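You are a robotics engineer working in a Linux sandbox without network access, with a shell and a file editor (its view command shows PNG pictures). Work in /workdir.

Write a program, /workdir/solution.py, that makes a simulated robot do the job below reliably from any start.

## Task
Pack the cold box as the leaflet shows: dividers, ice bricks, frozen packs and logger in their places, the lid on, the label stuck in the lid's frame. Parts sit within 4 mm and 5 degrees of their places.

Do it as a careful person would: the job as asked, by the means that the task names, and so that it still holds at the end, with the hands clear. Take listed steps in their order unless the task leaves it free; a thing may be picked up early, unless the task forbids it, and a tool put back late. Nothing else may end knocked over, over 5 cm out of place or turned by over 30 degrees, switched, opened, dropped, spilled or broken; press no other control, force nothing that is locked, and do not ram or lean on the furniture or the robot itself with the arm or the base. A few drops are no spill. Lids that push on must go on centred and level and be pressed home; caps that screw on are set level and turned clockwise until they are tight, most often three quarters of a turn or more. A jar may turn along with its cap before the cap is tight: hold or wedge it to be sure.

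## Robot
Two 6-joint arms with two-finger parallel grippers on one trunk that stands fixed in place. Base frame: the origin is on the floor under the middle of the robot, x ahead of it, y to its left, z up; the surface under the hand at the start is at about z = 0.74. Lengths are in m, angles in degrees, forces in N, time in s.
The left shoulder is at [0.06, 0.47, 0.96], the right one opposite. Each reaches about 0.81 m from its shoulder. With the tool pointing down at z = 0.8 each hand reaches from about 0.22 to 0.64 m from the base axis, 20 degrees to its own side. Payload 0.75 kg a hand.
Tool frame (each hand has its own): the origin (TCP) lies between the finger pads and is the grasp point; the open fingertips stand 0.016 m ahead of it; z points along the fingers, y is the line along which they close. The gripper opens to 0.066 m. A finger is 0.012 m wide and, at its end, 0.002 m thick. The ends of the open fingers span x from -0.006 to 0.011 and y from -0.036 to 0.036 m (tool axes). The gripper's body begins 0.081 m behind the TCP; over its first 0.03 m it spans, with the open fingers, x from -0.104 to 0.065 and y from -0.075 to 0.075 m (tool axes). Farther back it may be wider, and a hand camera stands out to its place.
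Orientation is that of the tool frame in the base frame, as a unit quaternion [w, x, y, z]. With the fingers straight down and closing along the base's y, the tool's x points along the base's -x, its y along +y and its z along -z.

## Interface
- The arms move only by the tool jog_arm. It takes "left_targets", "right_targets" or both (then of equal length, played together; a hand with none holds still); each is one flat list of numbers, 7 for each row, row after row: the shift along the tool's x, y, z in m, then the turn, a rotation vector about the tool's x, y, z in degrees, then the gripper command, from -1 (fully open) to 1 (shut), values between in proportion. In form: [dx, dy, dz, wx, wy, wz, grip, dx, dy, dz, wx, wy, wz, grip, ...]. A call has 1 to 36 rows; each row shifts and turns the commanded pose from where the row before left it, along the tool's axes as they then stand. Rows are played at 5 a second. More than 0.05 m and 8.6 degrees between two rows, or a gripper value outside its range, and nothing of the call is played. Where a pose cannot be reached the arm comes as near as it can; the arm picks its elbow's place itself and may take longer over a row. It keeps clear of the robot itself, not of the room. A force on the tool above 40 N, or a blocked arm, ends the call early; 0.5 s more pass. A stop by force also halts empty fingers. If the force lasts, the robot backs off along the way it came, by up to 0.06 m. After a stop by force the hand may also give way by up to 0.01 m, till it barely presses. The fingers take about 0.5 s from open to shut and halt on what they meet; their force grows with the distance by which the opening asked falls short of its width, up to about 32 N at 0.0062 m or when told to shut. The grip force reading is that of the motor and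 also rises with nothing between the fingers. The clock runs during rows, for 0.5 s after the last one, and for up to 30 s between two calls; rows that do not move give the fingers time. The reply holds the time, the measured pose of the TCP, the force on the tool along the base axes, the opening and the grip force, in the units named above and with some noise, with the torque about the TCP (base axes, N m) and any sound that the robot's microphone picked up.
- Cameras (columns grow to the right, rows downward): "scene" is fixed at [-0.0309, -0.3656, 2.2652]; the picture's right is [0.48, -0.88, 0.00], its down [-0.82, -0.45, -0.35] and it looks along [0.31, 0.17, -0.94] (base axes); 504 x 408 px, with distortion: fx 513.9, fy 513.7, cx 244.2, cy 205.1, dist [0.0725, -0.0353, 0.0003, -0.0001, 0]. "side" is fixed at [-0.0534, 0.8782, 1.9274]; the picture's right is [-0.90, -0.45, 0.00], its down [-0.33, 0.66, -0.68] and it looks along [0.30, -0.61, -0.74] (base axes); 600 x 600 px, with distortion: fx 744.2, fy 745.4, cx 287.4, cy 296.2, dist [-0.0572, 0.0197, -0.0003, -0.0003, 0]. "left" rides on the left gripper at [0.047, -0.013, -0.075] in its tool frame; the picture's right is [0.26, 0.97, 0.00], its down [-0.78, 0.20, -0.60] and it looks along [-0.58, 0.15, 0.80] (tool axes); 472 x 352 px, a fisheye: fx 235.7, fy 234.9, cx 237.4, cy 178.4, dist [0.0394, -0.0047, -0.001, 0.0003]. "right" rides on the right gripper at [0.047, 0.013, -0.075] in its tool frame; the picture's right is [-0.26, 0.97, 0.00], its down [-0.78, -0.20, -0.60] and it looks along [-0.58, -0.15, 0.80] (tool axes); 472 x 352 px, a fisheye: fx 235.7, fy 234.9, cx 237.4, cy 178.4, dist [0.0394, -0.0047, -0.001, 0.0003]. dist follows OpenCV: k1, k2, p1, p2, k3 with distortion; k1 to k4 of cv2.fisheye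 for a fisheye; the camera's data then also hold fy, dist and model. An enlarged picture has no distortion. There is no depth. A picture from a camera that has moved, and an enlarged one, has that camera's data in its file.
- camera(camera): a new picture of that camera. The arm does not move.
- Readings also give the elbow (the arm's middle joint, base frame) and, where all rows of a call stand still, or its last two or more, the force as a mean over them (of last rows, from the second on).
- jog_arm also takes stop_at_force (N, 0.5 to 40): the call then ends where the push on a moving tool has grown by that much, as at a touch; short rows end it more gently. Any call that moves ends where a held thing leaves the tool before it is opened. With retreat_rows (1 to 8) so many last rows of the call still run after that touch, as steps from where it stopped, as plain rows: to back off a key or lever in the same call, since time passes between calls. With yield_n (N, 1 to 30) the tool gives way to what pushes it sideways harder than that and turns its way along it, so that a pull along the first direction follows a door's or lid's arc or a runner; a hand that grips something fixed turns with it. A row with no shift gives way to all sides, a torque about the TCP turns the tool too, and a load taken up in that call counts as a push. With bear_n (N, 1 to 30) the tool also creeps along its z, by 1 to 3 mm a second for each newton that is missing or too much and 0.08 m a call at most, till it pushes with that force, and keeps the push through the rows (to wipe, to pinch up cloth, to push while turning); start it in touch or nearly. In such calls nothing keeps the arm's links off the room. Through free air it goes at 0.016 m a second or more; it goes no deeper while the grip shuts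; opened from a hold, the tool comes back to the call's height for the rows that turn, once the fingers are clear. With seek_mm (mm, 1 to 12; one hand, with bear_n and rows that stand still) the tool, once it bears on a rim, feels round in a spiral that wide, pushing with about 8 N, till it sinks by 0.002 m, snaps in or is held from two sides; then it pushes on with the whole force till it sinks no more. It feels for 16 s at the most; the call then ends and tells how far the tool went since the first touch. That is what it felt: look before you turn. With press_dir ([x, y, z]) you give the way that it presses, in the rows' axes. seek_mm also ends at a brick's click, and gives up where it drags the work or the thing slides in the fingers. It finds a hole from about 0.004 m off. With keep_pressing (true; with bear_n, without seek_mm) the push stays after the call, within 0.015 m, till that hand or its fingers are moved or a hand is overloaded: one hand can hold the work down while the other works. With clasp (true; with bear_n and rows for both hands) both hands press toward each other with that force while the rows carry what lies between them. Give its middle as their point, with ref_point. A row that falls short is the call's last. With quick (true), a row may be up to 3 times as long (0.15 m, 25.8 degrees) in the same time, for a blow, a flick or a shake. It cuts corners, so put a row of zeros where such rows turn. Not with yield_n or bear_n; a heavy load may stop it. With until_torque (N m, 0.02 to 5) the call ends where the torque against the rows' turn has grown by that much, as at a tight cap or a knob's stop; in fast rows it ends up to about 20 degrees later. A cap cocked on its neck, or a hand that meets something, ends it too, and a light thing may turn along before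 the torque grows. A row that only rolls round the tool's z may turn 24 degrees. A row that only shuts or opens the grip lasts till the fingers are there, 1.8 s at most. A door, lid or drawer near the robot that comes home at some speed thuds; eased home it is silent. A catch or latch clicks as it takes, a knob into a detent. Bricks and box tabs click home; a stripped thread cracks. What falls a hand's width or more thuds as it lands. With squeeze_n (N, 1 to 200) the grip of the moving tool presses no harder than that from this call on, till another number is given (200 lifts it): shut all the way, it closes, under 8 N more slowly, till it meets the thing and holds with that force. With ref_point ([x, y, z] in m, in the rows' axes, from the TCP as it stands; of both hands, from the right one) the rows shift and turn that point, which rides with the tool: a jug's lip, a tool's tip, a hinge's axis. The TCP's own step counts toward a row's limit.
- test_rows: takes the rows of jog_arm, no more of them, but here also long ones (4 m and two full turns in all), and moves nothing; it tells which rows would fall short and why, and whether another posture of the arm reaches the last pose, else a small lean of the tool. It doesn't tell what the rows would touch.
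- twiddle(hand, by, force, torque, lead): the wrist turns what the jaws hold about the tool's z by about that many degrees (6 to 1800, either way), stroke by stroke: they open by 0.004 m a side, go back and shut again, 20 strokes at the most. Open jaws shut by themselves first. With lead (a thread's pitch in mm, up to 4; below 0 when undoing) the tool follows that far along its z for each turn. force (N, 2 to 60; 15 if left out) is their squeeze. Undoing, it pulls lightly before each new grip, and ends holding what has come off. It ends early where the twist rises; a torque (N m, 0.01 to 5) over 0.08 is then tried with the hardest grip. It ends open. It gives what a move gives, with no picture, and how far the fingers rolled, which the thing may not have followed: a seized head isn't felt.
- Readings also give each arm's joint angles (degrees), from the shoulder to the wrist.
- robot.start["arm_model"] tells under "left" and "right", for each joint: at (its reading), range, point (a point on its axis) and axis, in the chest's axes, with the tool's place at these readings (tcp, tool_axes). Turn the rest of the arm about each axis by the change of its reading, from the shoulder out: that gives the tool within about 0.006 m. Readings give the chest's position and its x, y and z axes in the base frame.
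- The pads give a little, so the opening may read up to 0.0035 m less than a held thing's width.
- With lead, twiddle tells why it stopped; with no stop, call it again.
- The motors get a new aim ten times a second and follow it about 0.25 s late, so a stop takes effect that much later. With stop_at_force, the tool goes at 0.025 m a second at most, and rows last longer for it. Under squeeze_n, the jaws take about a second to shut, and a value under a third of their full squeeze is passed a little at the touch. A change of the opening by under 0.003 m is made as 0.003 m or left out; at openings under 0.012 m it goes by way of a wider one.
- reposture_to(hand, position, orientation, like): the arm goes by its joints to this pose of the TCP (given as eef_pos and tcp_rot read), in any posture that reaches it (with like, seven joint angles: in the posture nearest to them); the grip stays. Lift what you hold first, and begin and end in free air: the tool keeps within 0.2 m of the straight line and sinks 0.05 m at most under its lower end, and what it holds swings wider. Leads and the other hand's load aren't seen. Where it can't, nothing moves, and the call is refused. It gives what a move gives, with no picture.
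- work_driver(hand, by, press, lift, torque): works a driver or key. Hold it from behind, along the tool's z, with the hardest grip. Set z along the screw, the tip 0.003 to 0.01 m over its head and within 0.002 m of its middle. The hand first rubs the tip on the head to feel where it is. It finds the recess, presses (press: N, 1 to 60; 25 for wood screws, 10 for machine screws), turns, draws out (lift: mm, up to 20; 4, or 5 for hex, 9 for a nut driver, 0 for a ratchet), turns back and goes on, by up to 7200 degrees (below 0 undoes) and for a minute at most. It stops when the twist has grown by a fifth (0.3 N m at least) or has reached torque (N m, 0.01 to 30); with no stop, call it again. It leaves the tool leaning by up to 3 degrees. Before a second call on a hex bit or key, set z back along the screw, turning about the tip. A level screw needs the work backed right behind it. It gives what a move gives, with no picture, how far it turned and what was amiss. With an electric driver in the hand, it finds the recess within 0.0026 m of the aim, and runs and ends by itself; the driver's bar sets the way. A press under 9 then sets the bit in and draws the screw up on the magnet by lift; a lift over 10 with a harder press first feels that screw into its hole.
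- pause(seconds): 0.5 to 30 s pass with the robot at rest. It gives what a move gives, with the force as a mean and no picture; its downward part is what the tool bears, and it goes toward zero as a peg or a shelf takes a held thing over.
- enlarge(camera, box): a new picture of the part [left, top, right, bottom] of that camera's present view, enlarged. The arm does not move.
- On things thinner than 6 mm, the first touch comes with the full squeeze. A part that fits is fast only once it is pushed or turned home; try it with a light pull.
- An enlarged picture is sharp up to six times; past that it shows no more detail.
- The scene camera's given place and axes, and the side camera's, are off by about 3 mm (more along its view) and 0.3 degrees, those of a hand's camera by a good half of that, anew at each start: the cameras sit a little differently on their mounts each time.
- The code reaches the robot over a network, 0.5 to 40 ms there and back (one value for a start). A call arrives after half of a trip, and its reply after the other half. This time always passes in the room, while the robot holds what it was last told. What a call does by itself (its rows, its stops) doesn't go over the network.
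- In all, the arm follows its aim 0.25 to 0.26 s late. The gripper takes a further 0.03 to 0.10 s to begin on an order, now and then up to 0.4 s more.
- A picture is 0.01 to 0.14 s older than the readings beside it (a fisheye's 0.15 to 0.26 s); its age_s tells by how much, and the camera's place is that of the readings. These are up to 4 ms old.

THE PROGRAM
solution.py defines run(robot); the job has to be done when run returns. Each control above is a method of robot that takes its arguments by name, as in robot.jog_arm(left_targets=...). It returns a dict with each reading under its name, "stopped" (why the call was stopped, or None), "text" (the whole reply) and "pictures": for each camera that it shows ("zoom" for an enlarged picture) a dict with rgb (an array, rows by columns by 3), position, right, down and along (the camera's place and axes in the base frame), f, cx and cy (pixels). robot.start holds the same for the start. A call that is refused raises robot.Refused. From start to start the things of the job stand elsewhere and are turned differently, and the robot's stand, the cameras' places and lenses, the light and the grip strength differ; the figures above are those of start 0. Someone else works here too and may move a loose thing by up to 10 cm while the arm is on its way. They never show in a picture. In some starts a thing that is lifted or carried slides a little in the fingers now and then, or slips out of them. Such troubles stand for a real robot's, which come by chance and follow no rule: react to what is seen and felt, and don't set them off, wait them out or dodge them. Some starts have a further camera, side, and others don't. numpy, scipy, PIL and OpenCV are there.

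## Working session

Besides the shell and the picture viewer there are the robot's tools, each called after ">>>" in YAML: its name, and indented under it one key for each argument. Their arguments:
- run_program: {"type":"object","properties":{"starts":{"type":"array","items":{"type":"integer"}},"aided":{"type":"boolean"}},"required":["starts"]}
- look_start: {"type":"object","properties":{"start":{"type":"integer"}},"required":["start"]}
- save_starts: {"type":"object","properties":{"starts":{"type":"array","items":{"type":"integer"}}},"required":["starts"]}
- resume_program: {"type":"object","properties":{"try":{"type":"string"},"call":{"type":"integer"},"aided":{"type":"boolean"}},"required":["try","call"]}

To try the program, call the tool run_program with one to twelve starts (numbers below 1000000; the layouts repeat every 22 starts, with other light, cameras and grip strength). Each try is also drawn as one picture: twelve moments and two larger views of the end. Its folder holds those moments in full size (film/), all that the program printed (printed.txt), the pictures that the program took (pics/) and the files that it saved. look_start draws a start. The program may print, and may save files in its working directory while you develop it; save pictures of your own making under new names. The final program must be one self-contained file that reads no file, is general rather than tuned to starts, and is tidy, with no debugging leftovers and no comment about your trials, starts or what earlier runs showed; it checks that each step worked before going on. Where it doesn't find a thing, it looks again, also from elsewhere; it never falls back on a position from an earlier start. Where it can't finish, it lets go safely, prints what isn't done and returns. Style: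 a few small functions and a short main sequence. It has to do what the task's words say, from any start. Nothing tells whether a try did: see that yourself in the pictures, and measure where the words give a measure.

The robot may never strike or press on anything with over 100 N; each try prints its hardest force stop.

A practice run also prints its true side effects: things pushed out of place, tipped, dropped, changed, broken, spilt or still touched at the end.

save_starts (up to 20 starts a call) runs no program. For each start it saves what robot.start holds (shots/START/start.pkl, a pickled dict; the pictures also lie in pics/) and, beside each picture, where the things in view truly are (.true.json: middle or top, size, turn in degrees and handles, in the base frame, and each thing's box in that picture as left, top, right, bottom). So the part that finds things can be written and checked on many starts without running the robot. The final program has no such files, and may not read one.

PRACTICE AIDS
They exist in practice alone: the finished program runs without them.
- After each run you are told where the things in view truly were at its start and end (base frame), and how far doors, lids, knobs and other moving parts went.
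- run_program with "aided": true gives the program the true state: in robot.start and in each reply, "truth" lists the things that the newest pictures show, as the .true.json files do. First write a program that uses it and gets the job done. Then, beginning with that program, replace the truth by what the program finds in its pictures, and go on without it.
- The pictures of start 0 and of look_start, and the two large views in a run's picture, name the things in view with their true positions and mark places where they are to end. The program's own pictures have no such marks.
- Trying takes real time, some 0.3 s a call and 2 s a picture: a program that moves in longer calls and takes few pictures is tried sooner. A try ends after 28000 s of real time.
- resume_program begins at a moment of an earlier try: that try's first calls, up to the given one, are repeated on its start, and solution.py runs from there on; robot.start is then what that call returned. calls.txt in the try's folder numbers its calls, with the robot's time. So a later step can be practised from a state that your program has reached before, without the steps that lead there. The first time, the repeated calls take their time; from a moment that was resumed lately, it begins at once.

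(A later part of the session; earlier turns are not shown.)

```bash
cd /workdir; mkdir -p v; python3 -c "
import json,pickle,cv2,numpy as np
for s in range(24):
    d=pickle.load(open(f'shots/{s}/start.pkl','rb'))
    th=json.load(open(f'shots/{s}/pics/000_scene.true.json'))['things']
    print('==',s, d['left_eef_pos'],d['right_eef_pos'],d['chest position'], {k:(np.round(v['position'],2).tolist(),v['f'],v['rgb'].shape) for k,v in d['pictures'].items() if k in('scene','side')}, d['pictures']['left']['f'],d['pictures']['left']['rgb'].shape,d['pictures']['left']['model'])
    from collections import OrderedDict
    g=OrderedDict()
    for t in th: g.setdefault(t['name'],[]).append(t)
    for n,l in g.items(): print('   ',n,len(l),l[0]['centre'],l[-1]['centre'],l[0]['size'],l[0]['yaw'],l[0]['foot_top_z'])
ims=[pickle.load(open(f'shots/{s}/start.pkl','rb'))['pictures']['scene']['rgb'] for s in range(24)]
ims=[cv2.resize(i,(504,408)) for i in ims]
for k in range(2):
    cv2.imwrite(f'v/scenes{k}.png',np.vstack([np.hstack(ims[k*12+r*4:k*12+r*4+4]) for r in range(3)])[...,::-1])
"
```

```text
== 0 [0.3394, 0.097, 1.0092] [0.2588, -0.1288, 1.0746] [-0.0, -0.0001, 0.9599] {'scene': ([-0.03, -0.37, 2.27], 513.9, (408, 504, 3)), 'side': ([-0.05, 0.88, 1.93], 744.2, (600, 600, 3))} 235.7 (352, 472, 3) fisheye
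    card divider 6 [0.36, -0.284, 0.799] [0.381, -0.483, 0.799] [0.004, 0.165, 0.11] -84.0 [0.744, 0.854]
    ice brick 3 [0.571, 0.321, 0.805] [0.579, 0.205, 0.805] [0.022, 0.15, 0.122] -86.0 [0.744, 0.866]
    frozen portion pack 4 [0.345, 0.434, 0.808] [0.402, 0.25, 0.808] [0.128, 0.15, 0.03] -69.0 [0.744, 0.872]
    temperature logger 1 [0.597, -0.278, 0.782] [0.597, -0.278, 0.782] [0.018, 0.046, 0.085] -83.0 [0.74, 0.825]
    cold box lid 1 [0.655, -0.019, 0.765] [0.655, -0.019, 0.765] [0.318, 0.2, 0.05] -86.0 [0.74, 0.79]
    shipping label 1 [0.566, -0.388, 0.815] [0.566, -0.388, 0.815] [0.076, 0.114, 0.0] -84.0 [0.814, 0.816]
== 1 [0.2672, 0.1117, 1.0721] [0.3251, -0.1384, 1.0363] [0.0001, 0.0, 0.9602] {'scene': ([0.28, -0.06, 1.99], 327.7, (408, 504, 3)), 'side': ([-0.22, 1.19, 2.05], 775.5, (600, 600, 3))} 235.7 (352, 472, 3) fisheye
    card divider 6 [0.395, -0.287, 0.799] [0.427, -0.484, 0.799] [0.004, 0.165, 0.11] -81.0 [0.744, 0.854]
    ice brick 3 [0.575, 0.373, 0.805] [0.601, 0.26, 0.805] [0.022, 0.15, 0.122] -77.0 [0.744, 0.866]
    frozen portion pack 4 [0.35, 0.403, 0.808] [0.348, 0.211, 0.808] [0.128, 0.15, 0.03] -87.0 [0.744, 0.872]
    temperature logger 1 [0.571, -0.296, 0.782] [0.571, -0.296, 0.782] [0.018, 0.046, 0.085] -87.0 [0.74, 0.825]
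    cold box lid 1 [0.663, 0.037, 0.765] [0.663, 0.037, 0.765] [0.318, 0.2, 0.05] -86.0 [0.74, 0.79]
    shipping label 1 [0.595, -0.41, 0.815] [0.595, -0.41, 0.815] [0.076, 0.114, 0.0] -89.0 [0.814, 0.816]
== 2 [0.3301, 0.1246, 1.0093] [0.326, -0.1342, 1.0101] [-0.0001, 0.0001, 0.9601] {'scene': ([0.5, 0.01, 2.34], 463.6, (408, 504, 3)), 'side': ([-0.01, -0.52, 1.78], 413.6, (600, 600, 3))} 235.7 (352, 472, 3) fisheye
    card divider 6 [0.424, -0.283, 0.799] [0.344, -0.466, 0.799] [0.004, 0.165, 0.11] -114.0 [0.744, 0.854]
    ice brick 3 [0.554, 0.326, 0.805] [0.581, 0.213, 0.805] [0.022, 0.15, 0.122] -77.0 [0.744, 0.866]
    frozen portion pack 4 [0.357, 0.396, 0.808] [0.369, 0.204, 0.808] [0.128, 0.15, 0.03] -83.0 [0.744, 0.872]
    temperature logger 1 [0.604, -0.217, 0.782] [0.604, -0.217, 0.782] [0.018, 0.046, 0.085] -58.0 [0.74, 0.825]
    cold box lid 1 [0.651, -0.015, 0.765] [0.651, -0.015, 0.765] [0.318, 0.2, 0.05] -90.0 [0.74, 0.79]
    shipping label 1 [0.585, -0.422, 0.815] [0.585, -0.422, 0.815] [0.076, 0.114, 0.0] -103.0 [0.814, 0.816]
== 3 [0.3369, 0.1063, 1.0096] [0.3113, -0.1679, 1.0498] [-0.0, -0.0001, 0.9599] {'scene': ([0.17, -0.31, 1.94], 391.8, (408, 504, 3)), 'side': ([0.64, 0.54, 1.81], 506.2, (600, 600, 3))} 235.7 (352, 472, 3) fisheye
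    card divider 6 [0.399, -0.268, 0.799] [0.346, -0.46, 0.799] [0.004, 0.165, 0.11] -106.0 [0.744, 0.854]
    ice brick 3 [0.615, 0.317, 0.805] [0.669, 0.214, 0.805] [0.022, 0.15, 0.122] -62.0 [0.744, 0.866]
    frozen portion pack 4 [0.433, 0.425, 0.808] [0.383, 0.24, 0.808] [0.128, 0.15, 0.03] -102.0 [0.744, 0.872]
    temperature logger 1 [0.524, -0.225, 0.782] [0.524, -0.225, 0.782] [0.018, 0.046, 0.085] -100.0 [0.74, 0.825]
    cold box lid 1 [0.651, -0.015, 0.765] [0.651, -0.015, 0.765] [0.318, 0.2, 0.05] -90.0 [0.74, 0.79]
    shipping label 1 [0.563, -0.373, 0.815] [0.563, -0.373, 0.815] [0.076, 0.114, 0.0] -89.0 [0.814, 0.816]
== 4 [0.2775, 0.0828, 1.0664] [0.3133, -0.1639, 1.1014] [-0.0, 0.0001, 0.9599] {'scene': ([0.17, -0.39, 1.92], 420.3, (408, 504, 3)), 'side': ([0.73, 0.76, 1.56], 515.9, (600, 600, 3))} 235.7 (352, 472, 3) fisheye
    card divider 6 [0.393, -0.265, 0.799] [0.385, -0.465, 0.799] [0.004, 0.165, 0.11] -92.0 [0.744, 0.854]
    ice brick 3 [0.659, 0.323, 0.805] [0.658, 0.207, 0.805] [0.022, 0.15, 0.122] -91.0 [0.744, 0.866]
    frozen portion pack 4 [0.438, 0.405, 0.808] [0.479, 0.217, 0.808] [0.128, 0.15, 0.03] -74.0 [0.744, 0.872]
    temperature logger 1 [0.636, -0.233, 0.782] [0.636, -0.233, 0.782] [0.018, 0.046, 0.085] -98.0 [0.74, 0.825]
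    cold box lid 1 [0.64, -0.004, 0.765] [0.64, -0.004, 0.765] [0.318, 0.2, 0.05] -90.0 [0.74, 0.79]
    shipping label 1 [0.59, -0.413, 0.815] [0.59, -0.413, 0.815] [0.076, 0.114, 0.0] -113.0 [0.814, 0.816]
== 5 [0.3163, 0.1584, 1.0326] [0.3293, -0.1277, 1.0095] [-0.0001, 0.0001, 0.9599] {'scene': ([0.19, -0.24, 1.98], 355.0, (408, 504, 3)), 'side': ([0.54, 0.68, 1.73], 575.7, (600, 600, 3))} 235.7 (352, 472, 3) fisheye
    card divider 6 [0.346, -0.239, 0.799] [0.402, -0.431, 0.799] [0.004, 0.165, 0.11] -74.0 [0.744, 0.854]
    ice brick 3 [0.591, 0.364, 0.805] [0.595, 0.249, 0.805] [0.022, 0.15, 0.122] -88.0 [0.744, 0.866]
    frozen portion pack 4 [0.405, 0.428, 0.808] [0.379, 0.238, 0.808] [0.128, 0.15, 0.03] -94.0 [0.744, 0.872]
    temperature logger 1 [0.597, -0.172, 0.782] [0.597, -0.172, 0.782] [0.018, 0.046, 0.085] -88.0 [0.74, 0.825]
    cold box lid 1 [0.647, 0.022, 0.765] [0.647, 0.022, 0.765] [0.318, 0.2, 0.05] -88.0 [0.74, 0.79]
    shipping label 1 [0.565, -0.451, 0.815] [0.565, -0.451, 0.815] [0.076, 0.114, 0.0] -101.0 [0.814, 0.816]
== 6 [0.3144, 0.1633, 1.0318] [0.2627, -0.1213, 1.08] [-0.0, 0.0002, 0.9599] {'scene': ([0.5, -0.19, 2.02], 295.2, (408, 504, 3)), 'side': ([-0.02, 0.56, 1.71], 577.0, (600, 600, 3))} 235.7 (352, 472, 3) fisheye
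    card divider 6 [0.406, -0.24, 0.799] [0.415, -0.44, 0.799] [0.004, 0.165, 0.11] -87.0 [0.744, 0.854]
    ice brick 3 [0.638, 0.32, 0.805] [0.669, 0.208, 0.805] [0.022, 0.15, 0.122] -74.0 [0.744, 0.866]
    frozen portion pack 4 [0.355, 0.414, 0.808] [0.405, 0.228, 0.808] [0.128, 0.15, 0.03] -71.0 [0.744, 0.872]
    temperature logger 1 [0.58, -0.217, 0.782] [0.58, -0.217, 0.782] [0.018, 0.046, 0.085] -63.0 [0.74, 0.825]
    cold box lid 1 [0.64, -0.02, 0.765] [0.64, -0.02, 0.765] [0.318, 0.2, 0.05] -90.0 [0.74, 0.79]
    shipping label 1 [0.615, -0.375, 0.815] [0.615, -0.375, 0.815] [0.076, 0.114, 0.0] -77.0 [0.814, 0.816]
== 7 [0.3231, 0.1445, 1.0304] [0.2724, -0.0965, 1.0627] [0.0001, 0.0002, 0.9599] {'scene': ([0.02, -0.09, 1.92], 367.8, (408, 504, 3)), 'side': ([0.54, 0.64, 1.73], 529.4, (600, 600, 3))} 235.7 (352, 472, 3) fisheye
    card divider 6 [0.377, -0.264, 0.799] [0.357, -0.463, 0.799] [0.004, 0.165, 0.11] -96.0 [0.744, 0.854]
    ice brick 3 [0.605, 0.321, 0.805] [0.658, 0.218, 0.805] [0.022, 0.15, 0.122] -62.0 [0.744, 0.866]
    frozen portion pack 4 [0.37, 0.407, 0.808] [0.411, 0.219, 0.808] [0.128, 0.15, 0.03] -74.0 [0.744, 0.872]
    temperature logger 1 [0.644, -0.225, 0.782] [0.644, -0.225, 0.782] [0.018, 0.046, 0.085] -99.0 [0.74, 0.825]
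    cold box lid 1 [0.649, -0.015, 0.765] [0.649, -0.015, 0.765] [0.318, 0.2, 0.05] -90.0 [0.74, 0.79]
    shipping label 1 [0.586, -0.361, 0.815] [0.586, -0.361, 0.815] [0.076, 0.114, 0.0] -98.0 [0.814, 0.816]
== 8 [0.334, 0.1154, 1.0098] [0.268, -0.1085, 1.0703] [-0.0, 0.0, 0.9599] {'scene': ([0.16, 0.04, 1.98], 402.1, (408, 504, 3)), 'side': ([0.45, 0.73, 1.69], 586.4, (600, 600, 3))} 235.7 (352, 472, 3) fisheye
    card divider 6 [0.429, -0.271, 0.799] [0.388, -0.467, 0.799] [0.004, 0.165, 0.11] -102.0 [0.744, 0.854]
    ice brick 3 [0.642, 0.322, 0.805] [0.587, 0.22, 0.805] [0.022, 0.15, 0.122] -118.0 [0.744, 0.866]
    frozen portion pack 4 [0.376, 0.444, 0.808] [0.408, 0.254, 0.808] [0.128, 0.15, 0.03] -77.0 [0.744, 0.872]
    temperature logger 1 [0.56, -0.255, 0.782] [0.56, -0.255, 0.782] [0.018, 0.046, 0.085] -74.0 [0.74, 0.825]
    cold box lid 1 [0.646, -0.022, 0.765] [0.646, -0.022, 0.765] [0.318, 0.2, 0.05] -92.0 [0.74, 0.79]
    shipping label 1 [0.586, -0.419, 0.815] [0.586, -0.419, 0.815] [0.076, 0.114, 0.0] -96.0 [0.814, 0.816]
== 9 [0.3147, 0.1625, 1.1065] [0.3192, -0.1507, 1.0101] [-0.0001, 0.0001, 0.96] {'scene': ([0.23, -0.22, 1.99], 350.2, (408, 504, 3)), 'side': ([-0.44, 0.93, 2.22], 775.5, (600, 600, 3))} 235.7 (352, 472, 3) fisheye
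    card divider 6 [0.364, -0.231, 0.799] [0.35, -0.43, 0.799] [0.004, 0.165, 0.11] -94.0 [0.744, 0.854]
    ice brick 3 [0.608, 0.327, 0.805] [0.579, 0.214, 0.805] [0.022, 0.15, 0.122] -105.0 [0.744, 0.866]
    frozen portion pack 4 [0.354, 0.426, 0.808] [0.376, 0.235, 0.808] [0.128, 0.15, 0.03] -80.0 [0.744, 0.872]
    temperature logger 1 [0.544, -0.303, 0.782] [0.544, -0.303, 0.782] [0.018, 0.046, 0.085] -92.0 [0.74, 0.825]
    cold box lid 1 [0.651, -0.015, 0.765] [0.651, -0.015, 0.765] [0.318, 0.2, 0.05] -90.0 [0.74, 0.79]
    shipping label 1 [0.554, -0.413, 0.815] [0.554, -0.413, 0.815] [0.076, 0.114, 0.0] -125.0 [0.814, 0.816]
== 10 [0.3242, 0.1414, 1.042] [0.3182, -0.1533, 1.0551] [-0.0001, 0.0001, 0.9601] {'scene': ([0.21, -0.17, 1.99], 341.5, (408, 504, 3)), 'side': ([0.4, 0.67, 1.74], 570.0, (600, 600, 3))} 235.7 (352, 472, 3) fisheye
    card divider 6 [0.401, -0.28, 0.799] [0.346, -0.473, 0.799] [0.004, 0.165, 0.11] -106.0 [0.744, 0.854]
    ice brick 3 [0.674, 0.313, 0.805] [0.618, 0.212, 0.805] [0.022, 0.15, 0.122] -119.0 [0.744, 0.866]
    frozen portion pack 4 [0.343, 0.433, 0.808] [0.343, 0.241, 0.808] [0.128, 0.15, 0.03] -86.0 [0.744, 0.872]
    temperature logger 1 [0.619, -0.218, 0.782] [0.619, -0.218, 0.782] [0.018, 0.046, 0.085] -88.0 [0.74, 0.825]
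    cold box lid 1 [0.651, -0.015, 0.765] [0.651, -0.015, 0.765] [0.318, 0.2, 0.05] -90.0 [0.74, 0.79]
    shipping label 1 [0.594, -0.379, 0.815] [0.594, -0.379, 0.815] [0.076, 0.114, 0.0] -121.0 [0.814, 0.816]
== 11 [0.3238, 0.1434, 1.036] [0.3131, -0.1643, 1.0729] [0.0, 0.0001, 0.96] {'scene': ([0.42, 0.03, 2.03], 354.4, (408, 504, 3)), 'side': ([-0.19, 0.74, 1.97], 743.2, (600, 600, 3))} 235.7 (352, 472, 3) fisheye
    card divider 6 [0.433, -0.269, 0.799] [0.384, -0.463, 0.799] [0.004, 0.165, 0.11] -104.0 [0.744, 0.854]
    ice brick 3 [0.6, 0.351, 0.805] [0.611, 0.235, 0.805] [0.022, 0.15, 0.122] -85.0 [0.744, 0.866]
    frozen portion pack 4 [0.394, 0.444, 0.808] [0.354, 0.256, 0.808] [0.128, 0.15, 0.03] -98.0 [0.744, 0.872]
    temperature logger 1 [0.572, -0.238, 0.782] [0.572, -0.238, 0.782] [0.018, 0.046, 0.085] -81.0 [0.74, 0.825]
    cold box lid 1 [0.658, 0.025, 0.765] [0.658, 0.025, 0.765] [0.318, 0.2, 0.05] -90.0 [0.74, 0.79]
    shipping label 1 [0.584, -0.407, 0.815] [0.584, -0.407, 0.815] [0.076, 0.114, 0.0] -76.0 [0.814, 0.816]
== 12 [0.3263, 0.1362, 1.0408] [0.3127, -0.1652, 1.1051] [0.0001, 0.0, 0.96] {'scene': ([0.07, -0.22, 1.94], 354.0, (408, 504, 3)), 'side': ([0.04, 0.42, 1.81], 550.2, (600, 600, 3))} 235.7 (352, 472, 3) fisheye
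    card divider 6 [0.374, -0.281, 0.799] [0.383, -0.481, 0.799] [0.004, 0.165, 0.11] -88.0 [0.744, 0.854]
    ice brick 3 [0.629, 0.315, 0.805] [0.602, 0.202, 0.805] [0.022, 0.15, 0.122] -104.0 [0.744, 0.866]
    frozen portion pack 4 [0.379, 0.403, 0.808] [0.347, 0.214, 0.808] [0.128, 0.15, 0.03] -96.0 [0.744, 0.872]
    temperature logger 1 [0.516, -0.309, 0.782] [0.516, -0.309, 0.782] [0.018, 0.046, 0.085] -85.0 [0.74, 0.825]
    cold box lid 1 [0.651, -0.015, 0.765] [0.651, -0.015, 0.765] [0.318, 0.2, 0.05] -90.0 [0.74, 0.79]
    shipping label 1 [0.56, -0.428, 0.815] [0.56, -0.428, 0.815] [0.076, 0.114, 0.0] -89.0 [0.814, 0.816]
== 13 [0.2748, 0.0904, 1.0835] [0.2752, -0.089, 1.0534] [-0.0001, -0.0001, 0.96] {'scene': ([0.19, 0.01, 1.97], 397.8, (408, 504, 3)), 'side': ([0.47, 0.59, 1.77], 576.3, (600, 600, 3))} 235.7 (352, 472, 3) fisheye
    card divider 6 [0.44, -0.244, 0.799] [0.388, -0.438, 0.799] [0.004, 0.165, 0.11] -105.0 [0.744, 0.854]
    ice brick 3 [0.602, 0.365, 0.805] [0.574, 0.253, 0.805] [0.022, 0.15, 0.122] -104.0 [0.744, 0.866]
    frozen portion pack 4 [0.377, 0.401, 0.808] [0.376, 0.209, 0.808] [0.128, 0.15, 0.03] -87.0 [0.744, 0.872]
    temperature logger 1 [0.571, -0.231, 0.782] [0.571, -0.231, 0.782] [0.018, 0.046, 0.085] -78.0 [0.74, 0.825]
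    cold box lid 1 [0.656, 0.02, 0.765] [0.656, 0.02, 0.765] [0.318, 0.2, 0.05] -91.0 [0.74, 0.79]
    shipping label 1 [0.611, -0.358, 0.815] [0.611, -0.358, 0.815] [0.076, 0.114, 0.0] -81.0 [0.814, 0.816]
== 14 [0.3321, 0.1222, 1.0096] [0.2699, -0.1023, 1.0661] [0.0001, 0.0, 0.96] {'scene': ([0.21, -0.39, 1.91], 384.8, (408, 504, 3)), 'side': ([0.77, 1.04, 1.73], 722.0, (600, 600, 3))} 235.7 (352, 472, 3) fisheye
    card divider 6 [0.362, -0.24, 0.799] [0.372, -0.44, 0.799] [0.004, 0.165, 0.11] -87.0 [0.744, 0.854]
    ice brick 3 [0.69, 0.315, 0.805] [0.618, 0.224, 0.805] [0.022, 0.15, 0.122] -129.0 [0.744, 0.866]
    frozen portion pack 4 [0.408, 0.407, 0.808] [0.423, 0.216, 0.808] [0.128, 0.15, 0.03] -82.0 [0.744, 0.872]
    temperature logger 1 [0.538, -0.288, 0.782] [0.538, -0.288, 0.782] [0.018, 0.046, 0.085] -108.0 [0.74, 0.825]
    cold box lid 1 [0.651, -0.015, 0.765] [0.651, -0.015, 0.765] [0.318, 0.2, 0.05] -90.0 [0.74, 0.79]
    shipping label 1 [0.561, -0.426, 0.815] [0.561, -0.426, 0.815] [0.076, 0.114, 0.0] -71.0 [0.814, 0.816]
== 15 [0.2729, 0.0972, 1.0684] [0.3186, -0.1533, 1.0395] [-0.0002, -0.0001, 0.9599] {'scene': ([0.05, -0.16, 2.31], 526.3, (408, 504, 3)), 'side': ([-0.4, 0.85, 2.3], 775.5, (600, 600, 3))} 235.7 (352, 472, 3) fisheye
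    card divider 6 [0.353, -0.268, 0.799] [0.342, -0.468, 0.799] [0.004, 0.165, 0.11] -93.0 [0.744, 0.854]
    ice brick 3 [0.668, 0.323, 0.805] [0.634, 0.212, 0.805] [0.022, 0.15, 0.122] -107.0 [0.744, 0.866]
    frozen portion pack 4 [0.395, 0.426, 0.808] [0.434, 0.238, 0.808] [0.128, 0.15, 0.03] -75.0 [0.744, 0.872]
    temperature logger 1 [0.514, -0.223, 0.782] [0.514, -0.223, 0.782] [0.018, 0.046, 0.085] -62.0 [0.74, 0.825]
    cold box lid 1 [0.651, -0.015, 0.765] [0.651, -0.015, 0.765] [0.318, 0.2, 0.05] -90.0 [0.74, 0.79]
    shipping label 1 [0.578, -0.376, 0.815] [0.578, -0.376, 0.815] [0.076, 0.114, 0.0] -96.0 [0.814, 0.816]
== 16 [0.3296, 0.1295, 1.034] [0.3244, -0.1399, 1.0542] [-0.0002, 0.0002, 0.96] {'scene': ([0.51, -0.12, 2.02], 276.0, (408, 504, 3)), 'side': ([-0.08, 0.7, 2.04], 692.2, (600, 600, 3))} 235.7 (352, 472, 3) fisheye
    card divider 6 [0.356, -0.229, 0.799] [0.392, -0.426, 0.799] [0.004, 0.165, 0.11] -80.0 [0.744, 0.854]
    ice brick 3 [0.643, 0.317, 0.805] [0.614, 0.204, 0.805] [0.022, 0.15, 0.122] -104.0 [0.744, 0.866]
    frozen portion pack 4 [0.368, 0.442, 0.808] [0.362, 0.25, 0.808] [0.128, 0.15, 0.03] -88.0 [0.744, 0.872]
    temperature logger 1 [0.588, -0.211, 0.782] [0.588, -0.211, 0.782] [0.018, 0.046, 0.085] -96.0 [0.74, 0.825]
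    cold box lid 1 [0.646, -0.012, 0.765] [0.646, -0.012, 0.765] [0.318, 0.2, 0.05] -90.0 [0.74, 0.79]
    shipping label 1 [0.548, -0.395, 0.815] [0.548, -0.395, 0.815] [0.076, 0.114, 0.0] -87.0 [0.814, 0.816]
== 17 [0.2765, 0.0849, 1.0524] [0.3148, -0.1615, 1.0597] [-0.0, 0.0, 0.96] {'scene': ([0.04, -0.21, 2.3], 523.6, (408, 504, 3)), 'side': ([0.53, 0.7, 1.68], 560.5, (600, 600, 3))} 235.7 (352, 472, 3) fisheye
    card divider 6 [0.385, -0.267, 0.799] [0.429, -0.462, 0.799] [0.004, 0.165, 0.11] -77.0 [0.744, 0.854]
    ice brick 3 [0.593, 0.315, 0.805] [0.579, 0.2, 0.805] [0.022, 0.15, 0.122] -97.0 [0.744, 0.866]
    frozen portion pack 4 [0.386, 0.414, 0.808] [0.362, 0.224, 0.808] [0.128, 0.15, 0.03] -94.0 [0.744, 0.872]
    temperature logger 1 [0.592, -0.231, 0.782] [0.592, -0.231, 0.782] [0.018, 0.046, 0.085] -71.0 [0.74, 0.825]
    cold box lid 1 [0.651, -0.015, 0.765] [0.651, -0.015, 0.765] [0.318, 0.2, 0.05] -90.0 [0.74, 0.79]
    shipping label 1 [0.612, -0.392, 0.815] [0.612, -0.392, 0.815] [0.076, 0.114, 0.0] -87.0 [0.814, 0.816]
== 18 [0.3176, 0.1566, 1.0571] [0.3321, -0.1189, 1.0092] [-0.0001, -0.0001, 0.96] {'scene': ([-0.06, 0.09, 2.29], 551.0, (408, 504, 3)), 'side': ([0.03, 0.5, 1.79], 563.7, (600, 600, 3))} 235.7 (352, 472, 3) fisheye
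    card divider 6 [0.355, -0.22, 0.799] [0.341, -0.419, 0.799] [0.004, 0.165, 0.11] -94.0 [0.744, 0.854]
    ice brick 3 [0.609, 0.341, 0.805] [0.625, 0.226, 0.805] [0.022, 0.15, 0.122] -82.0 [0.744, 0.866]
    frozen portion pack 4 [0.418, 0.439, 0.808] [0.376, 0.252, 0.808] [0.128, 0.15, 0.03] -99.0 [0.744, 0.872]
    temperature logger 1 [0.603, -0.202, 0.782] [0.603, -0.202, 0.782] [0.018, 0.046, 0.085] -65.0 [0.74, 0.825]
    cold box lid 1 [0.645, 0.019, 0.765] [0.645, 0.019, 0.765] [0.318, 0.2, 0.05] -92.0 [0.74, 0.79]
    shipping label 1 [0.549, -0.344, 0.815] [0.549, -0.344, 0.815] [0.076, 0.114, 0.0] -100.0 [0.814, 0.816]
== 19 [0.3228, 0.1447, 1.0099] [0.3246, -0.1384, 1.0334] [-0.0001, 0.0, 0.96] {'scene': ([0.19, -0.11, 1.95], 358.2, (408, 504, 3)), 'side': ([0.69, 0.61, 1.68], 475.4, (600, 600, 3))} 235.7 (352, 472, 3) fisheye
    card divider 6 [0.412, -0.216, 0.799] [0.41, -0.416, 0.799] [0.004, 0.165, 0.11] -91.0 [0.744, 0.854]
    ice brick 3 [0.677, 0.31, 0.805] [0.607, 0.217, 0.805] [0.022, 0.15, 0.122] -127.0 [0.744, 0.866]
    frozen portion pack 4 [0.403, 0.391, 0.808] [0.395, 0.199, 0.808] [0.128, 0.15, 0.03] -89.0 [0.744, 0.872]
    temperature logger 1 [0.577, -0.209, 0.782] [0.577, -0.209, 0.782] [0.018, 0.046, 0.085] -81.0 [0.74, 0.825]
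    cold box lid 1 [0.651, -0.015, 0.765] [0.651, -0.015, 0.765] [0.318, 0.2, 0.05] -90.0 [0.74, 0.79]
    shipping label 1 [0.572, -0.371, 0.815] [0.572, -0.371, 0.815] [0.076, 0.114, 0.0] -83.0 [0.814, 0.816]
== 20 [0.3257, 0.138, 1.0553] [0.3675, -0.1977, 1.0105] [0.0001, 0.0001, 0.9599] {'scene': ([0.06, -0.13, 2.3], 527.2, (408, 504, 3)), 'side': ([-0.07, 0.55, 2.1], 671.9, (600, 600, 3))} 235.7 (352, 472, 3) fisheye
    card divider 6 [0.406, -0.227, 0.799] [0.397, -0.426, 0.799] [0.004, 0.165, 0.11] -93.0 [0.744, 0.854]
    ice brick 3 [0.604, 0.326, 0.805] [0.631, 0.213, 0.805] [0.022, 0.15, 0.122] -77.0 [0.744, 0.866]
    frozen portion pack 4 [0.399, 0.416, 0.808] [0.397, 0.224, 0.808] [0.128, 0.15, 0.03] -87.0 [0.744, 0.872]
    temperature logger 1 [0.631, -0.229, 0.782] [0.631, -0.229, 0.782] [0.018, 0.046, 0.085] -62.0 [0.74, 0.825]
    cold box lid 1 [0.65, -0.02, 0.765] [0.65, -0.02, 0.765] [0.318, 0.2, 0.05] -93.0 [0.74, 0.79]
    shipping label 1 [0.606, -0.446, 0.815] [0.606, -0.446, 0.815] [0.076, 0.114, 0.0] -55.0 [0.814, 0.816]
== 21 [0.2768, 0.0851, 1.0471] [0.3063, -0.1771, 1.1184] [0.0001, 0.0001, 0.9598] {'scene': ([0.23, -0.22, 1.97], 360.3, (408, 504, 3)), 'side': ([-0.21, 0.94, 2.31], 775.5, (600, 600, 3))} 235.7 (352, 472, 3) fisheye
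    card divider 6 [0.407, -0.286, 0.799] [0.377, -0.484, 0.799] [0.004, 0.165, 0.11] -99.0 [0.744, 0.854]
    ice brick 3 [0.585, 0.305, 0.805] [0.569, 0.19, 0.805] [0.022, 0.15, 0.122] -98.0 [0.744, 0.866]
    frozen portion pack 4 [0.395, 0.442, 0.808] [0.392, 0.25, 0.808] [0.128, 0.15, 0.03] -87.0 [0.744, 0.872]
    temperature logger 1 [0.555, -0.31, 0.782] [0.555, -0.31, 0.782] [0.018, 0.046, 0.085] -100.0 [0.74, 0.825]
    cold box lid 1 [0.651, -0.015, 0.765] [0.651, -0.015, 0.765] [0.318, 0.2, 0.05] -90.0 [0.74, 0.79]
    shipping label 1 [0.599, -0.43, 0.815] [0.599, -0.43, 0.815] [0.076, 0.114, 0.0] -84.0 [0.814, 0.816]
== 22 [0.3205, 0.1495, 1.0102] [0.3274, -0.1307, 1.0097] [0.0001, 0.0, 0.9601] {'scene': ([0.16, -0.05, 2.0], 377.3, (408, 504, 3)), 'side': ([0.09, 0.56, 1.77], 522.3, (600, 600, 3))} 235.7 (352, 472, 3) fisheye
    card divider 6 [0.36, -0.284, 0.799] [0.381, -0.483, 0.799] [0.004, 0.165, 0.11] -84.0 [0.744, 0.854]
    ice brick 3 [0.571, 0.321, 0.805] [0.579, 0.205, 0.805] [0.022, 0.15, 0.122] -86.0 [0.744, 0.866]
    frozen portion pack 4 [0.345, 0.434, 0.808] [0.402, 0.25, 0.808] [0.128, 0.15, 0.03] -69.0 [0.744, 0.872]
    temperature logger 1 [0.597, -0.278, 0.782] [0.597, -0.278, 0.782] [0.018, 0.046, 0.085] -83.0 [0.74, 0.825]
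    cold box lid 1 [0.655, -0.019, 0.765] [0.655, -0.019, 0.765] [0.318, 0.2, 0.05] -86.0 [0.74, 0.79]
    shipping label 1 [0.566, -0.388, 0.815] [0.566, -0.388, 0.815] [0.076, 0.114, 0.0] -84.0 [0.814, 0.816]
== 23 [0.3244, 0.1397, 1.01] [0.2672, -0.1103, 1.0674] [-0.0, 0.0001, 0.96] {'scene': ([0.2, -0.11, 1.97], 346.8, (408, 504, 3)), 'side': ([0.46, 0.57, 1.78], 563.9, (600, 600, 3))} 235.7 (352, 472, 3) fisheye
    card divider 6 [0.395, -0.287, 0.799] [0.427, -0.484, 0.799] [0.004, 0.165, 0.11] -81.0 [0.744, 0.854]
    ice brick 3 [0.575, 0.373, 0.805] [0.601, 0.26, 0.805] [0.022, 0.15, 0.122] -77.0 [0.744, 0.866]
    frozen portion pack 4 [0.35, 0.403, 0.808] [0.348, 0.211, 0.808] [0.128, 0.15, 0.03] -87.0 [0.744, 0.872]
    temperature logger 1 [0.571, -0.296, 0.782] [0.571, -0.296, 0.782] [0.018, 0.046, 0.085] -87.0 [0.74, 0.825]
    cold box lid 1 [0.663, 0.037, 0.765] [0.663, 0.037, 0.765] [0.318, 0.2, 0.05] -86.0 [0.74, 0.79]
    shipping label 1 [0.595, -0.41, 0.815] [0.595, -0.41, 0.815] [0.076, 0.114, 0.0] -89.0 [0.814, 0.816]
```

View /workdir/v/scenes0.png

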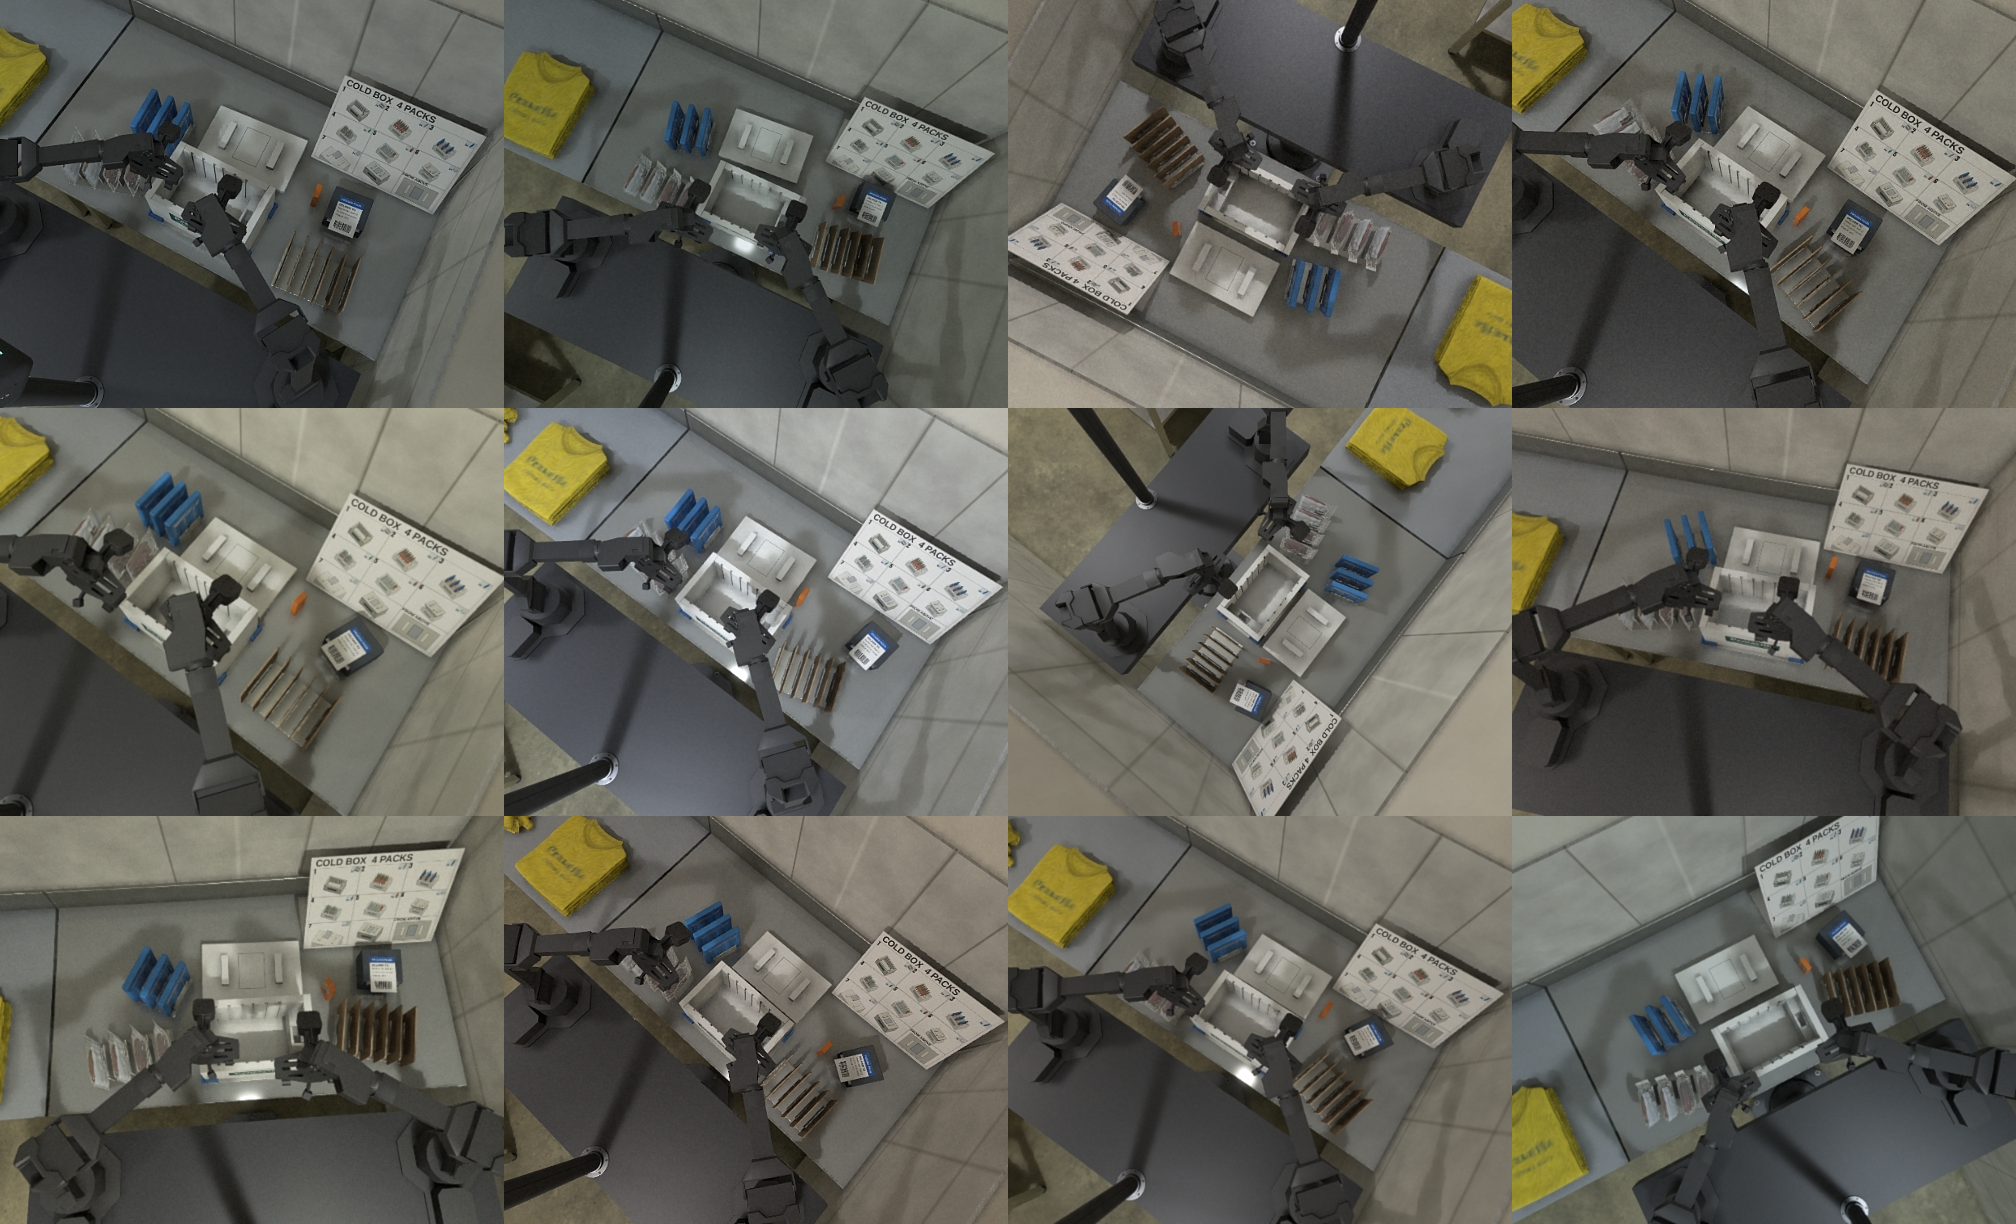

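View /workdir/v/scenes1.png

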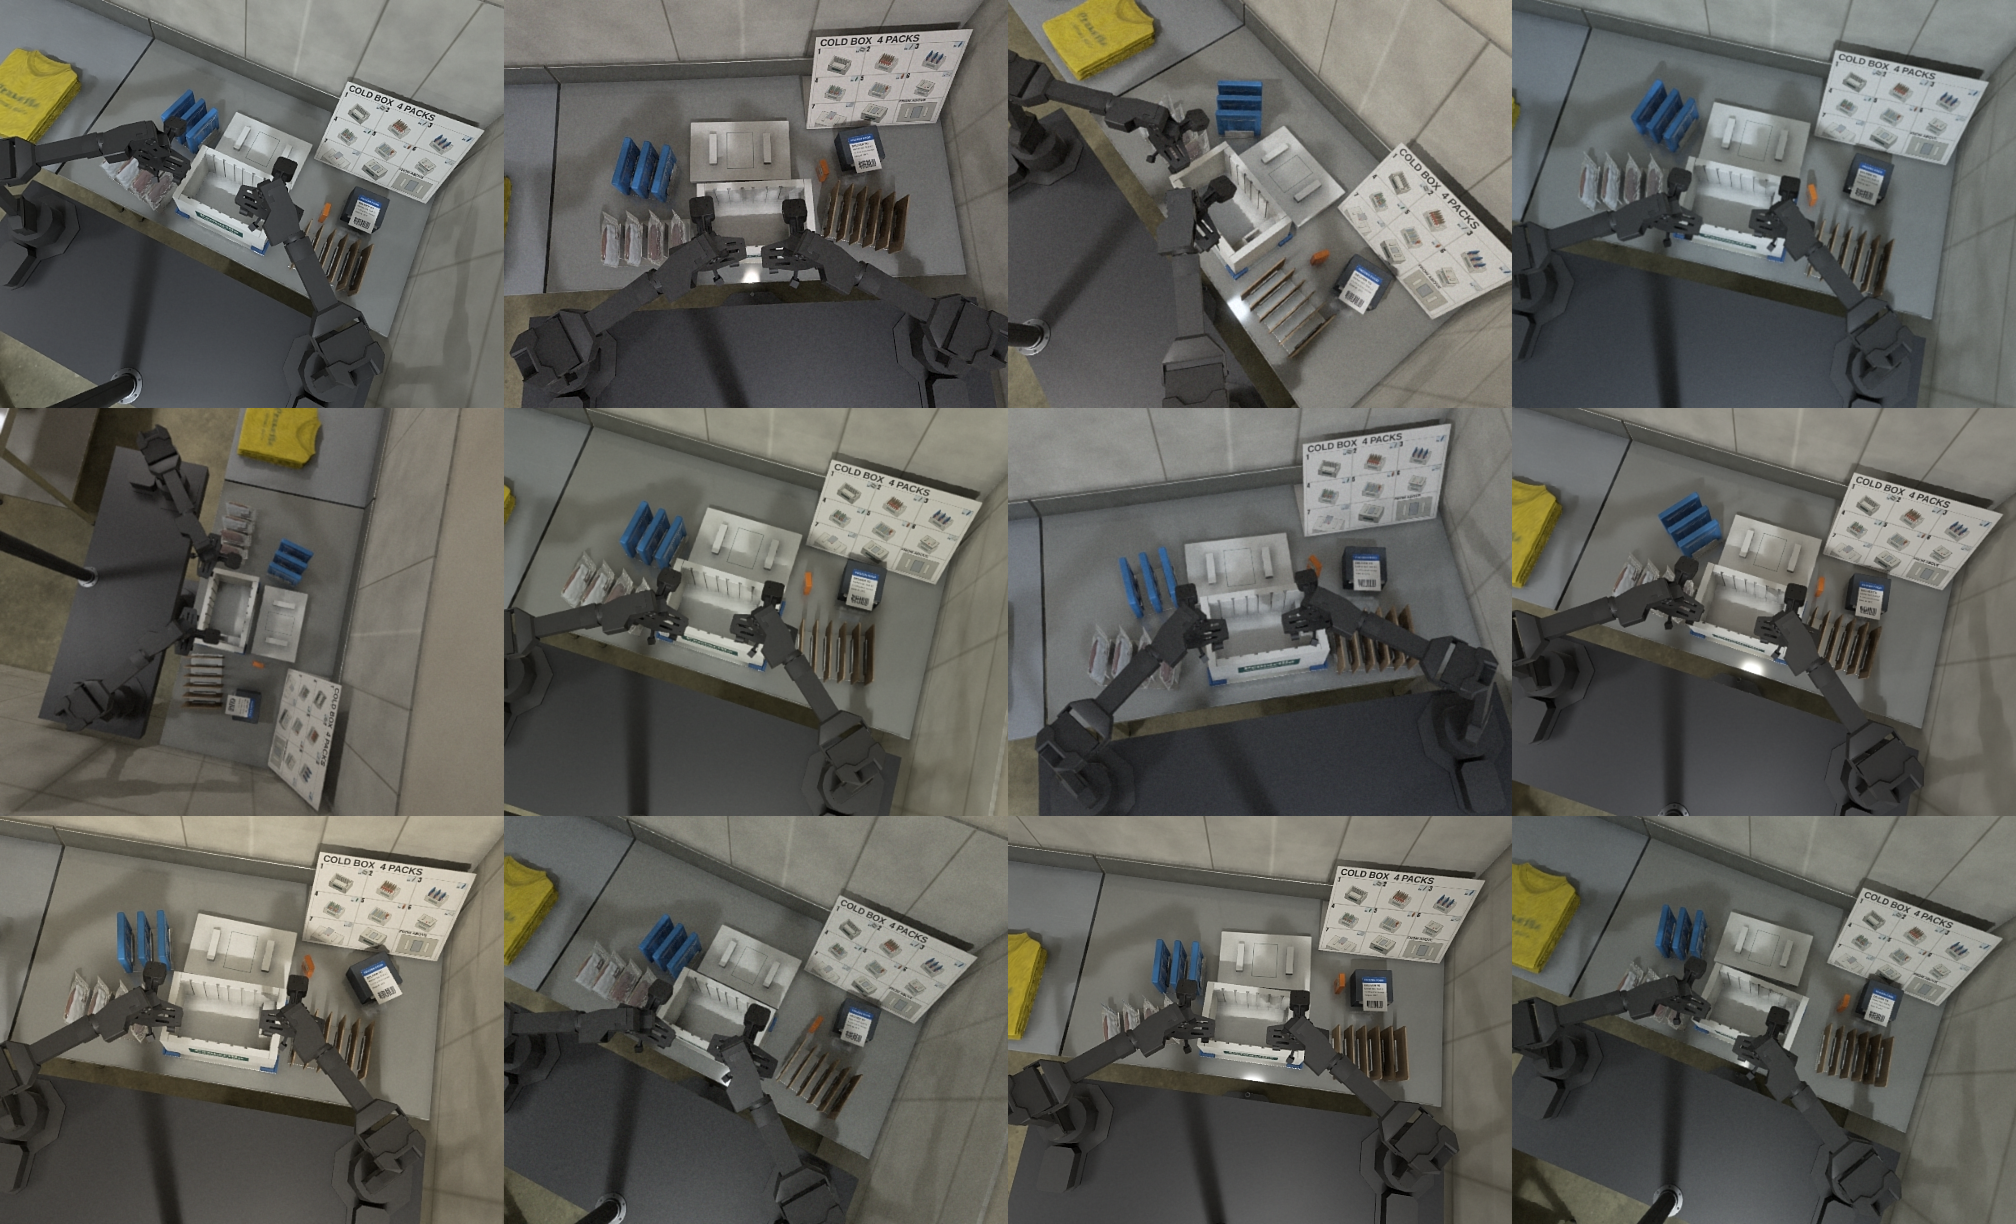

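```bash
cd /workdir; cat > solution.py <<'EOF'
import numpy as np, cv2, pickle
from scipy.spatial.transform import Rotation as Rot
def proj(c,P):
    P=np.atleast_2d(P)-c['position']
    x,y,z=P@c['right'],P@c['down'],P@c['along']
    x=x/z;y=y/z
    r2=x*x+y*y
    k=c['dist']
    s=1+k[0]*r2+k[1]*r2*r2
    return np.c_[c['f']*x*s+c['cx'],c['fy']*y*s+c['cy']]
def run(robot):
    out=[]
    r=robot.jog_arm(left_targets=[0.02,0.01,-0.005,0,0,0,-1]*8,right_targets=[0.02,-0.01,-0.005,0,0,0,-1]*8)
    print(r['text']); print(r.keys(), r['pictures'].keys())
    for cam in ['scene','side']:
        r=robot.camera(camera=cam); c=r['pictures'][cam]; out.append(c)
        print(r['text'])
        for P,h in [((0.8,-0.42,0.85),0.25),((0.74,-0.52,0.8),0.08),((0.8,-0.3,0.85),0.12),((0.8,-0.52,0.88),0.12),((0.42,0,0.82),0.2),((0.42,0.08,0.82),0.11),((0.42,-0.08,0.82),0.11),((0.65,0,0.78),0.18),((0.58,-0.4,0.8),0.11),((0.57,-0.24,0.8),0.08),((0.4,-0.36,0.8),0.15),((0.38,0.32,0.8),0.15),((0.6,0.28,0.8),0.13)]:
            u=proj(c,np.array(P))[0]; d=np.linalg.norm(np.array(P)-c['position']); w=h/d*c['f']
            try:
                r=robot.enlarge(camera=cam,box=[int(u[0]-w),int(u[1]-w),int(u[0]+w),int(u[1]+w)])
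                z=r['pictures']['zoom']; out.append(z)
                print(r['t'],w,{k:(v if k!='rgb' else v.shape) for k,v in z.items()})
            except robot.Refused as e: print('refused',e)
    pickle.dump(out,open('z.pkl','wb'))
EOF
```

```text
(no output)
```

>>> run_program:
  starts: [8]
  aided: true

```text
start 8: the program crashed; ended at 2 s after 3 calls; force stops 0; side effects: none; picture: runs/003_start8/film.png
truly, at the start (base frame, m): card divider middle [0.429, -0.271, 0.799], turned -102.0 degrees; card divider middle [0.42, -0.311, 0.799], turned -102.0 degrees; card divider middle [0.412, -0.35, 0.799], turned -102.0 degrees; card divider middle [0.404, -0.389, 0.799], turned -102.0 degrees; card divider middle [0.396, -0.428, 0.799], turned -102.0 degrees; card divider middle [0.388, -0.467, 0.799], turned -102.0 degrees; ice brick middle [0.642, 0.322, 0.805], turned -118.0 degrees; ice brick middle [0.614, 0.271, 0.805], turned -118.0 degrees; ice brick middle [0.587, 0.22, 0.805], turned -118.0 degrees; frozen portion pack middle [0.376, 0.444, 0.808], turned -77.0 degrees; frozen portion pack middle [0.387, 0.381, 0.808], turned -77.0 degrees; frozen portion pack middle [0.397, 0.317, 0.808], turned -77.0 degrees; frozen portion pack middle [0.408, 0.254, 0.808], turned -77.0 degrees; temperature logger middle [0.56, -0.255, 0.782], turned -74.0 degrees; cold box lid middle [0.646, -0.022, 0.765], turned -92.0 degrees; shipping label middle [0.586, -0.419, 0.815], turned -96.0 degrees
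truly, at the end (base frame, m): card divider middle [0.429, -0.271, 0.799], turned -102.0 degrees; card divider middle [0.42, -0.311, 0.799], turned -102.0 degrees; card divider middle [0.412, -0.35, 0.799], turned -102.0 degrees; card divider middle [0.404, -0.389, 0.799], turned -102.0 degrees; card divider middle [0.396, -0.428, 0.799], turned -102.0 degrees; card divider middle [0.388, -0.467, 0.799], turned -102.0 degrees; ice brick middle [0.642, 0.322, 0.805], turned -118.0 degrees; ice brick middle [0.614, 0.271, 0.805], turned -118.0 degrees; ice brick middle [0.587, 0.22, 0.805], turned -118.0 degrees; frozen portion pack middle [0.376, 0.444, 0.808], turned -77.0 degrees; frozen portion pack middle [0.387, 0.381, 0.808], turned -77.0 degrees; frozen portion pack middle [0.397, 0.317, 0.808], turned -77.0 degrees; frozen portion pack middle [0.408, 0.254, 0.808], turned -77.0 degrees; temperature logger middle [0.56, -0.255, 0.782], turned -74.0 degrees; cold box lid middle [0.646, -0.022, 0.765], turned -92.0 degrees; shipping label middle [0.586, -0.419, 0.815], turned -96.0 degrees
t: 2.2
left_eef_pos: [0.1789, 0.1922, 1.0532]
left_tcp_rot: [-0.004, 0.003, 1.0, 0.008]
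left_contact_force: [3.8, -7.2, 2.6]
left_wrist_torque: [-0.12, 0.02, -0.11]
left_opening: 0.0659
left_grasp_force: 0.0
left_joint angles: [66.8, -10.1, 0.0, 102.6, 0.0, 88.5, 66.5]
left_elbow: [0.0622, 0.465, 1.2659]
right_eef_pos: [0.1085, -0.1867, 1.1133]
right_tcp_rot: [-0.002, -0.002, 1.0, -0.009]
right_contact_force: [1.9, 7.6, 5.4]
right_wrist_torque: [0.11, 0.01, 0.11]
right_opening: 0.0659
right_grasp_force: 0.1
right_joint angles: [80.2, -12.2, 0.0, 93.1, 0.1, 100.1, 79.9]
right_elbow: [0.059, -0.475, 1.2659]
left joints allow a turn about the tool's z of: [240.0, -100.0]
right joints allow a turn about the tool's z of: [90.0, -250.0]
chest position: [-0.0, 0.0, 0.9599]
chest axes: [[1.0, 0.0, 0.0], [0.0, 1.0, 0.0], [0.0, 0.0, 1.0]]
dict_keys(['stopped', 'text', 't', 'left_eef_pos', 'left_tcp_rot', 'left_contact_force', 'left_wrist_torque', 'left_opening', 'left_grasp_force', 'left_joint angles', 'left_elbow', 'right_eef_pos', 'right_tcp_rot', 'right_contact_force', 'right_wrist_torque', 'right_opening', 'right_grasp_force', 'right_joint angles', 'right_elbow', "left joints allow a turn about the tool's z of", "right joints allow a turn about the tool's z of", 'chest position', 'chest axes', 'truth', 'pictures']) dict_keys([])
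taken
Traceback (most recent call last):
  File "solution.py", line 23, in run
    print(r['t'],w,{k:(v if k!='rgb' else v.shape) for k,v in z.items()})
          ~^^^^^
KeyError: 't'
```

```bash
cd /workdir; sed -i "s/print(r\['t'\],w,/print(r['text'],w,/" solution.py; ls -R runs | head -50
```

```text
runs:
003_start8

runs/003_start8:
calls.txt
film
film.png
pics
printed.txt
solution.py

runs/003_start8/film:
00_0s.png
01_0s.png
02_0s.png
03_2s.png
04_2s.png
05_2s.png
06_2s.png
07_2s.png
08_2s.png
09_2s.png
10_2s.png
11_2s.png

runs/003_start8/pics:
000_left.json
000_left.png
000_right.json
000_right.png
000_scene.json
000_scene.png
000_side.json
000_side.png
002_scene.json
002_scene.png
003_zoom.json
003_zoom.png
```

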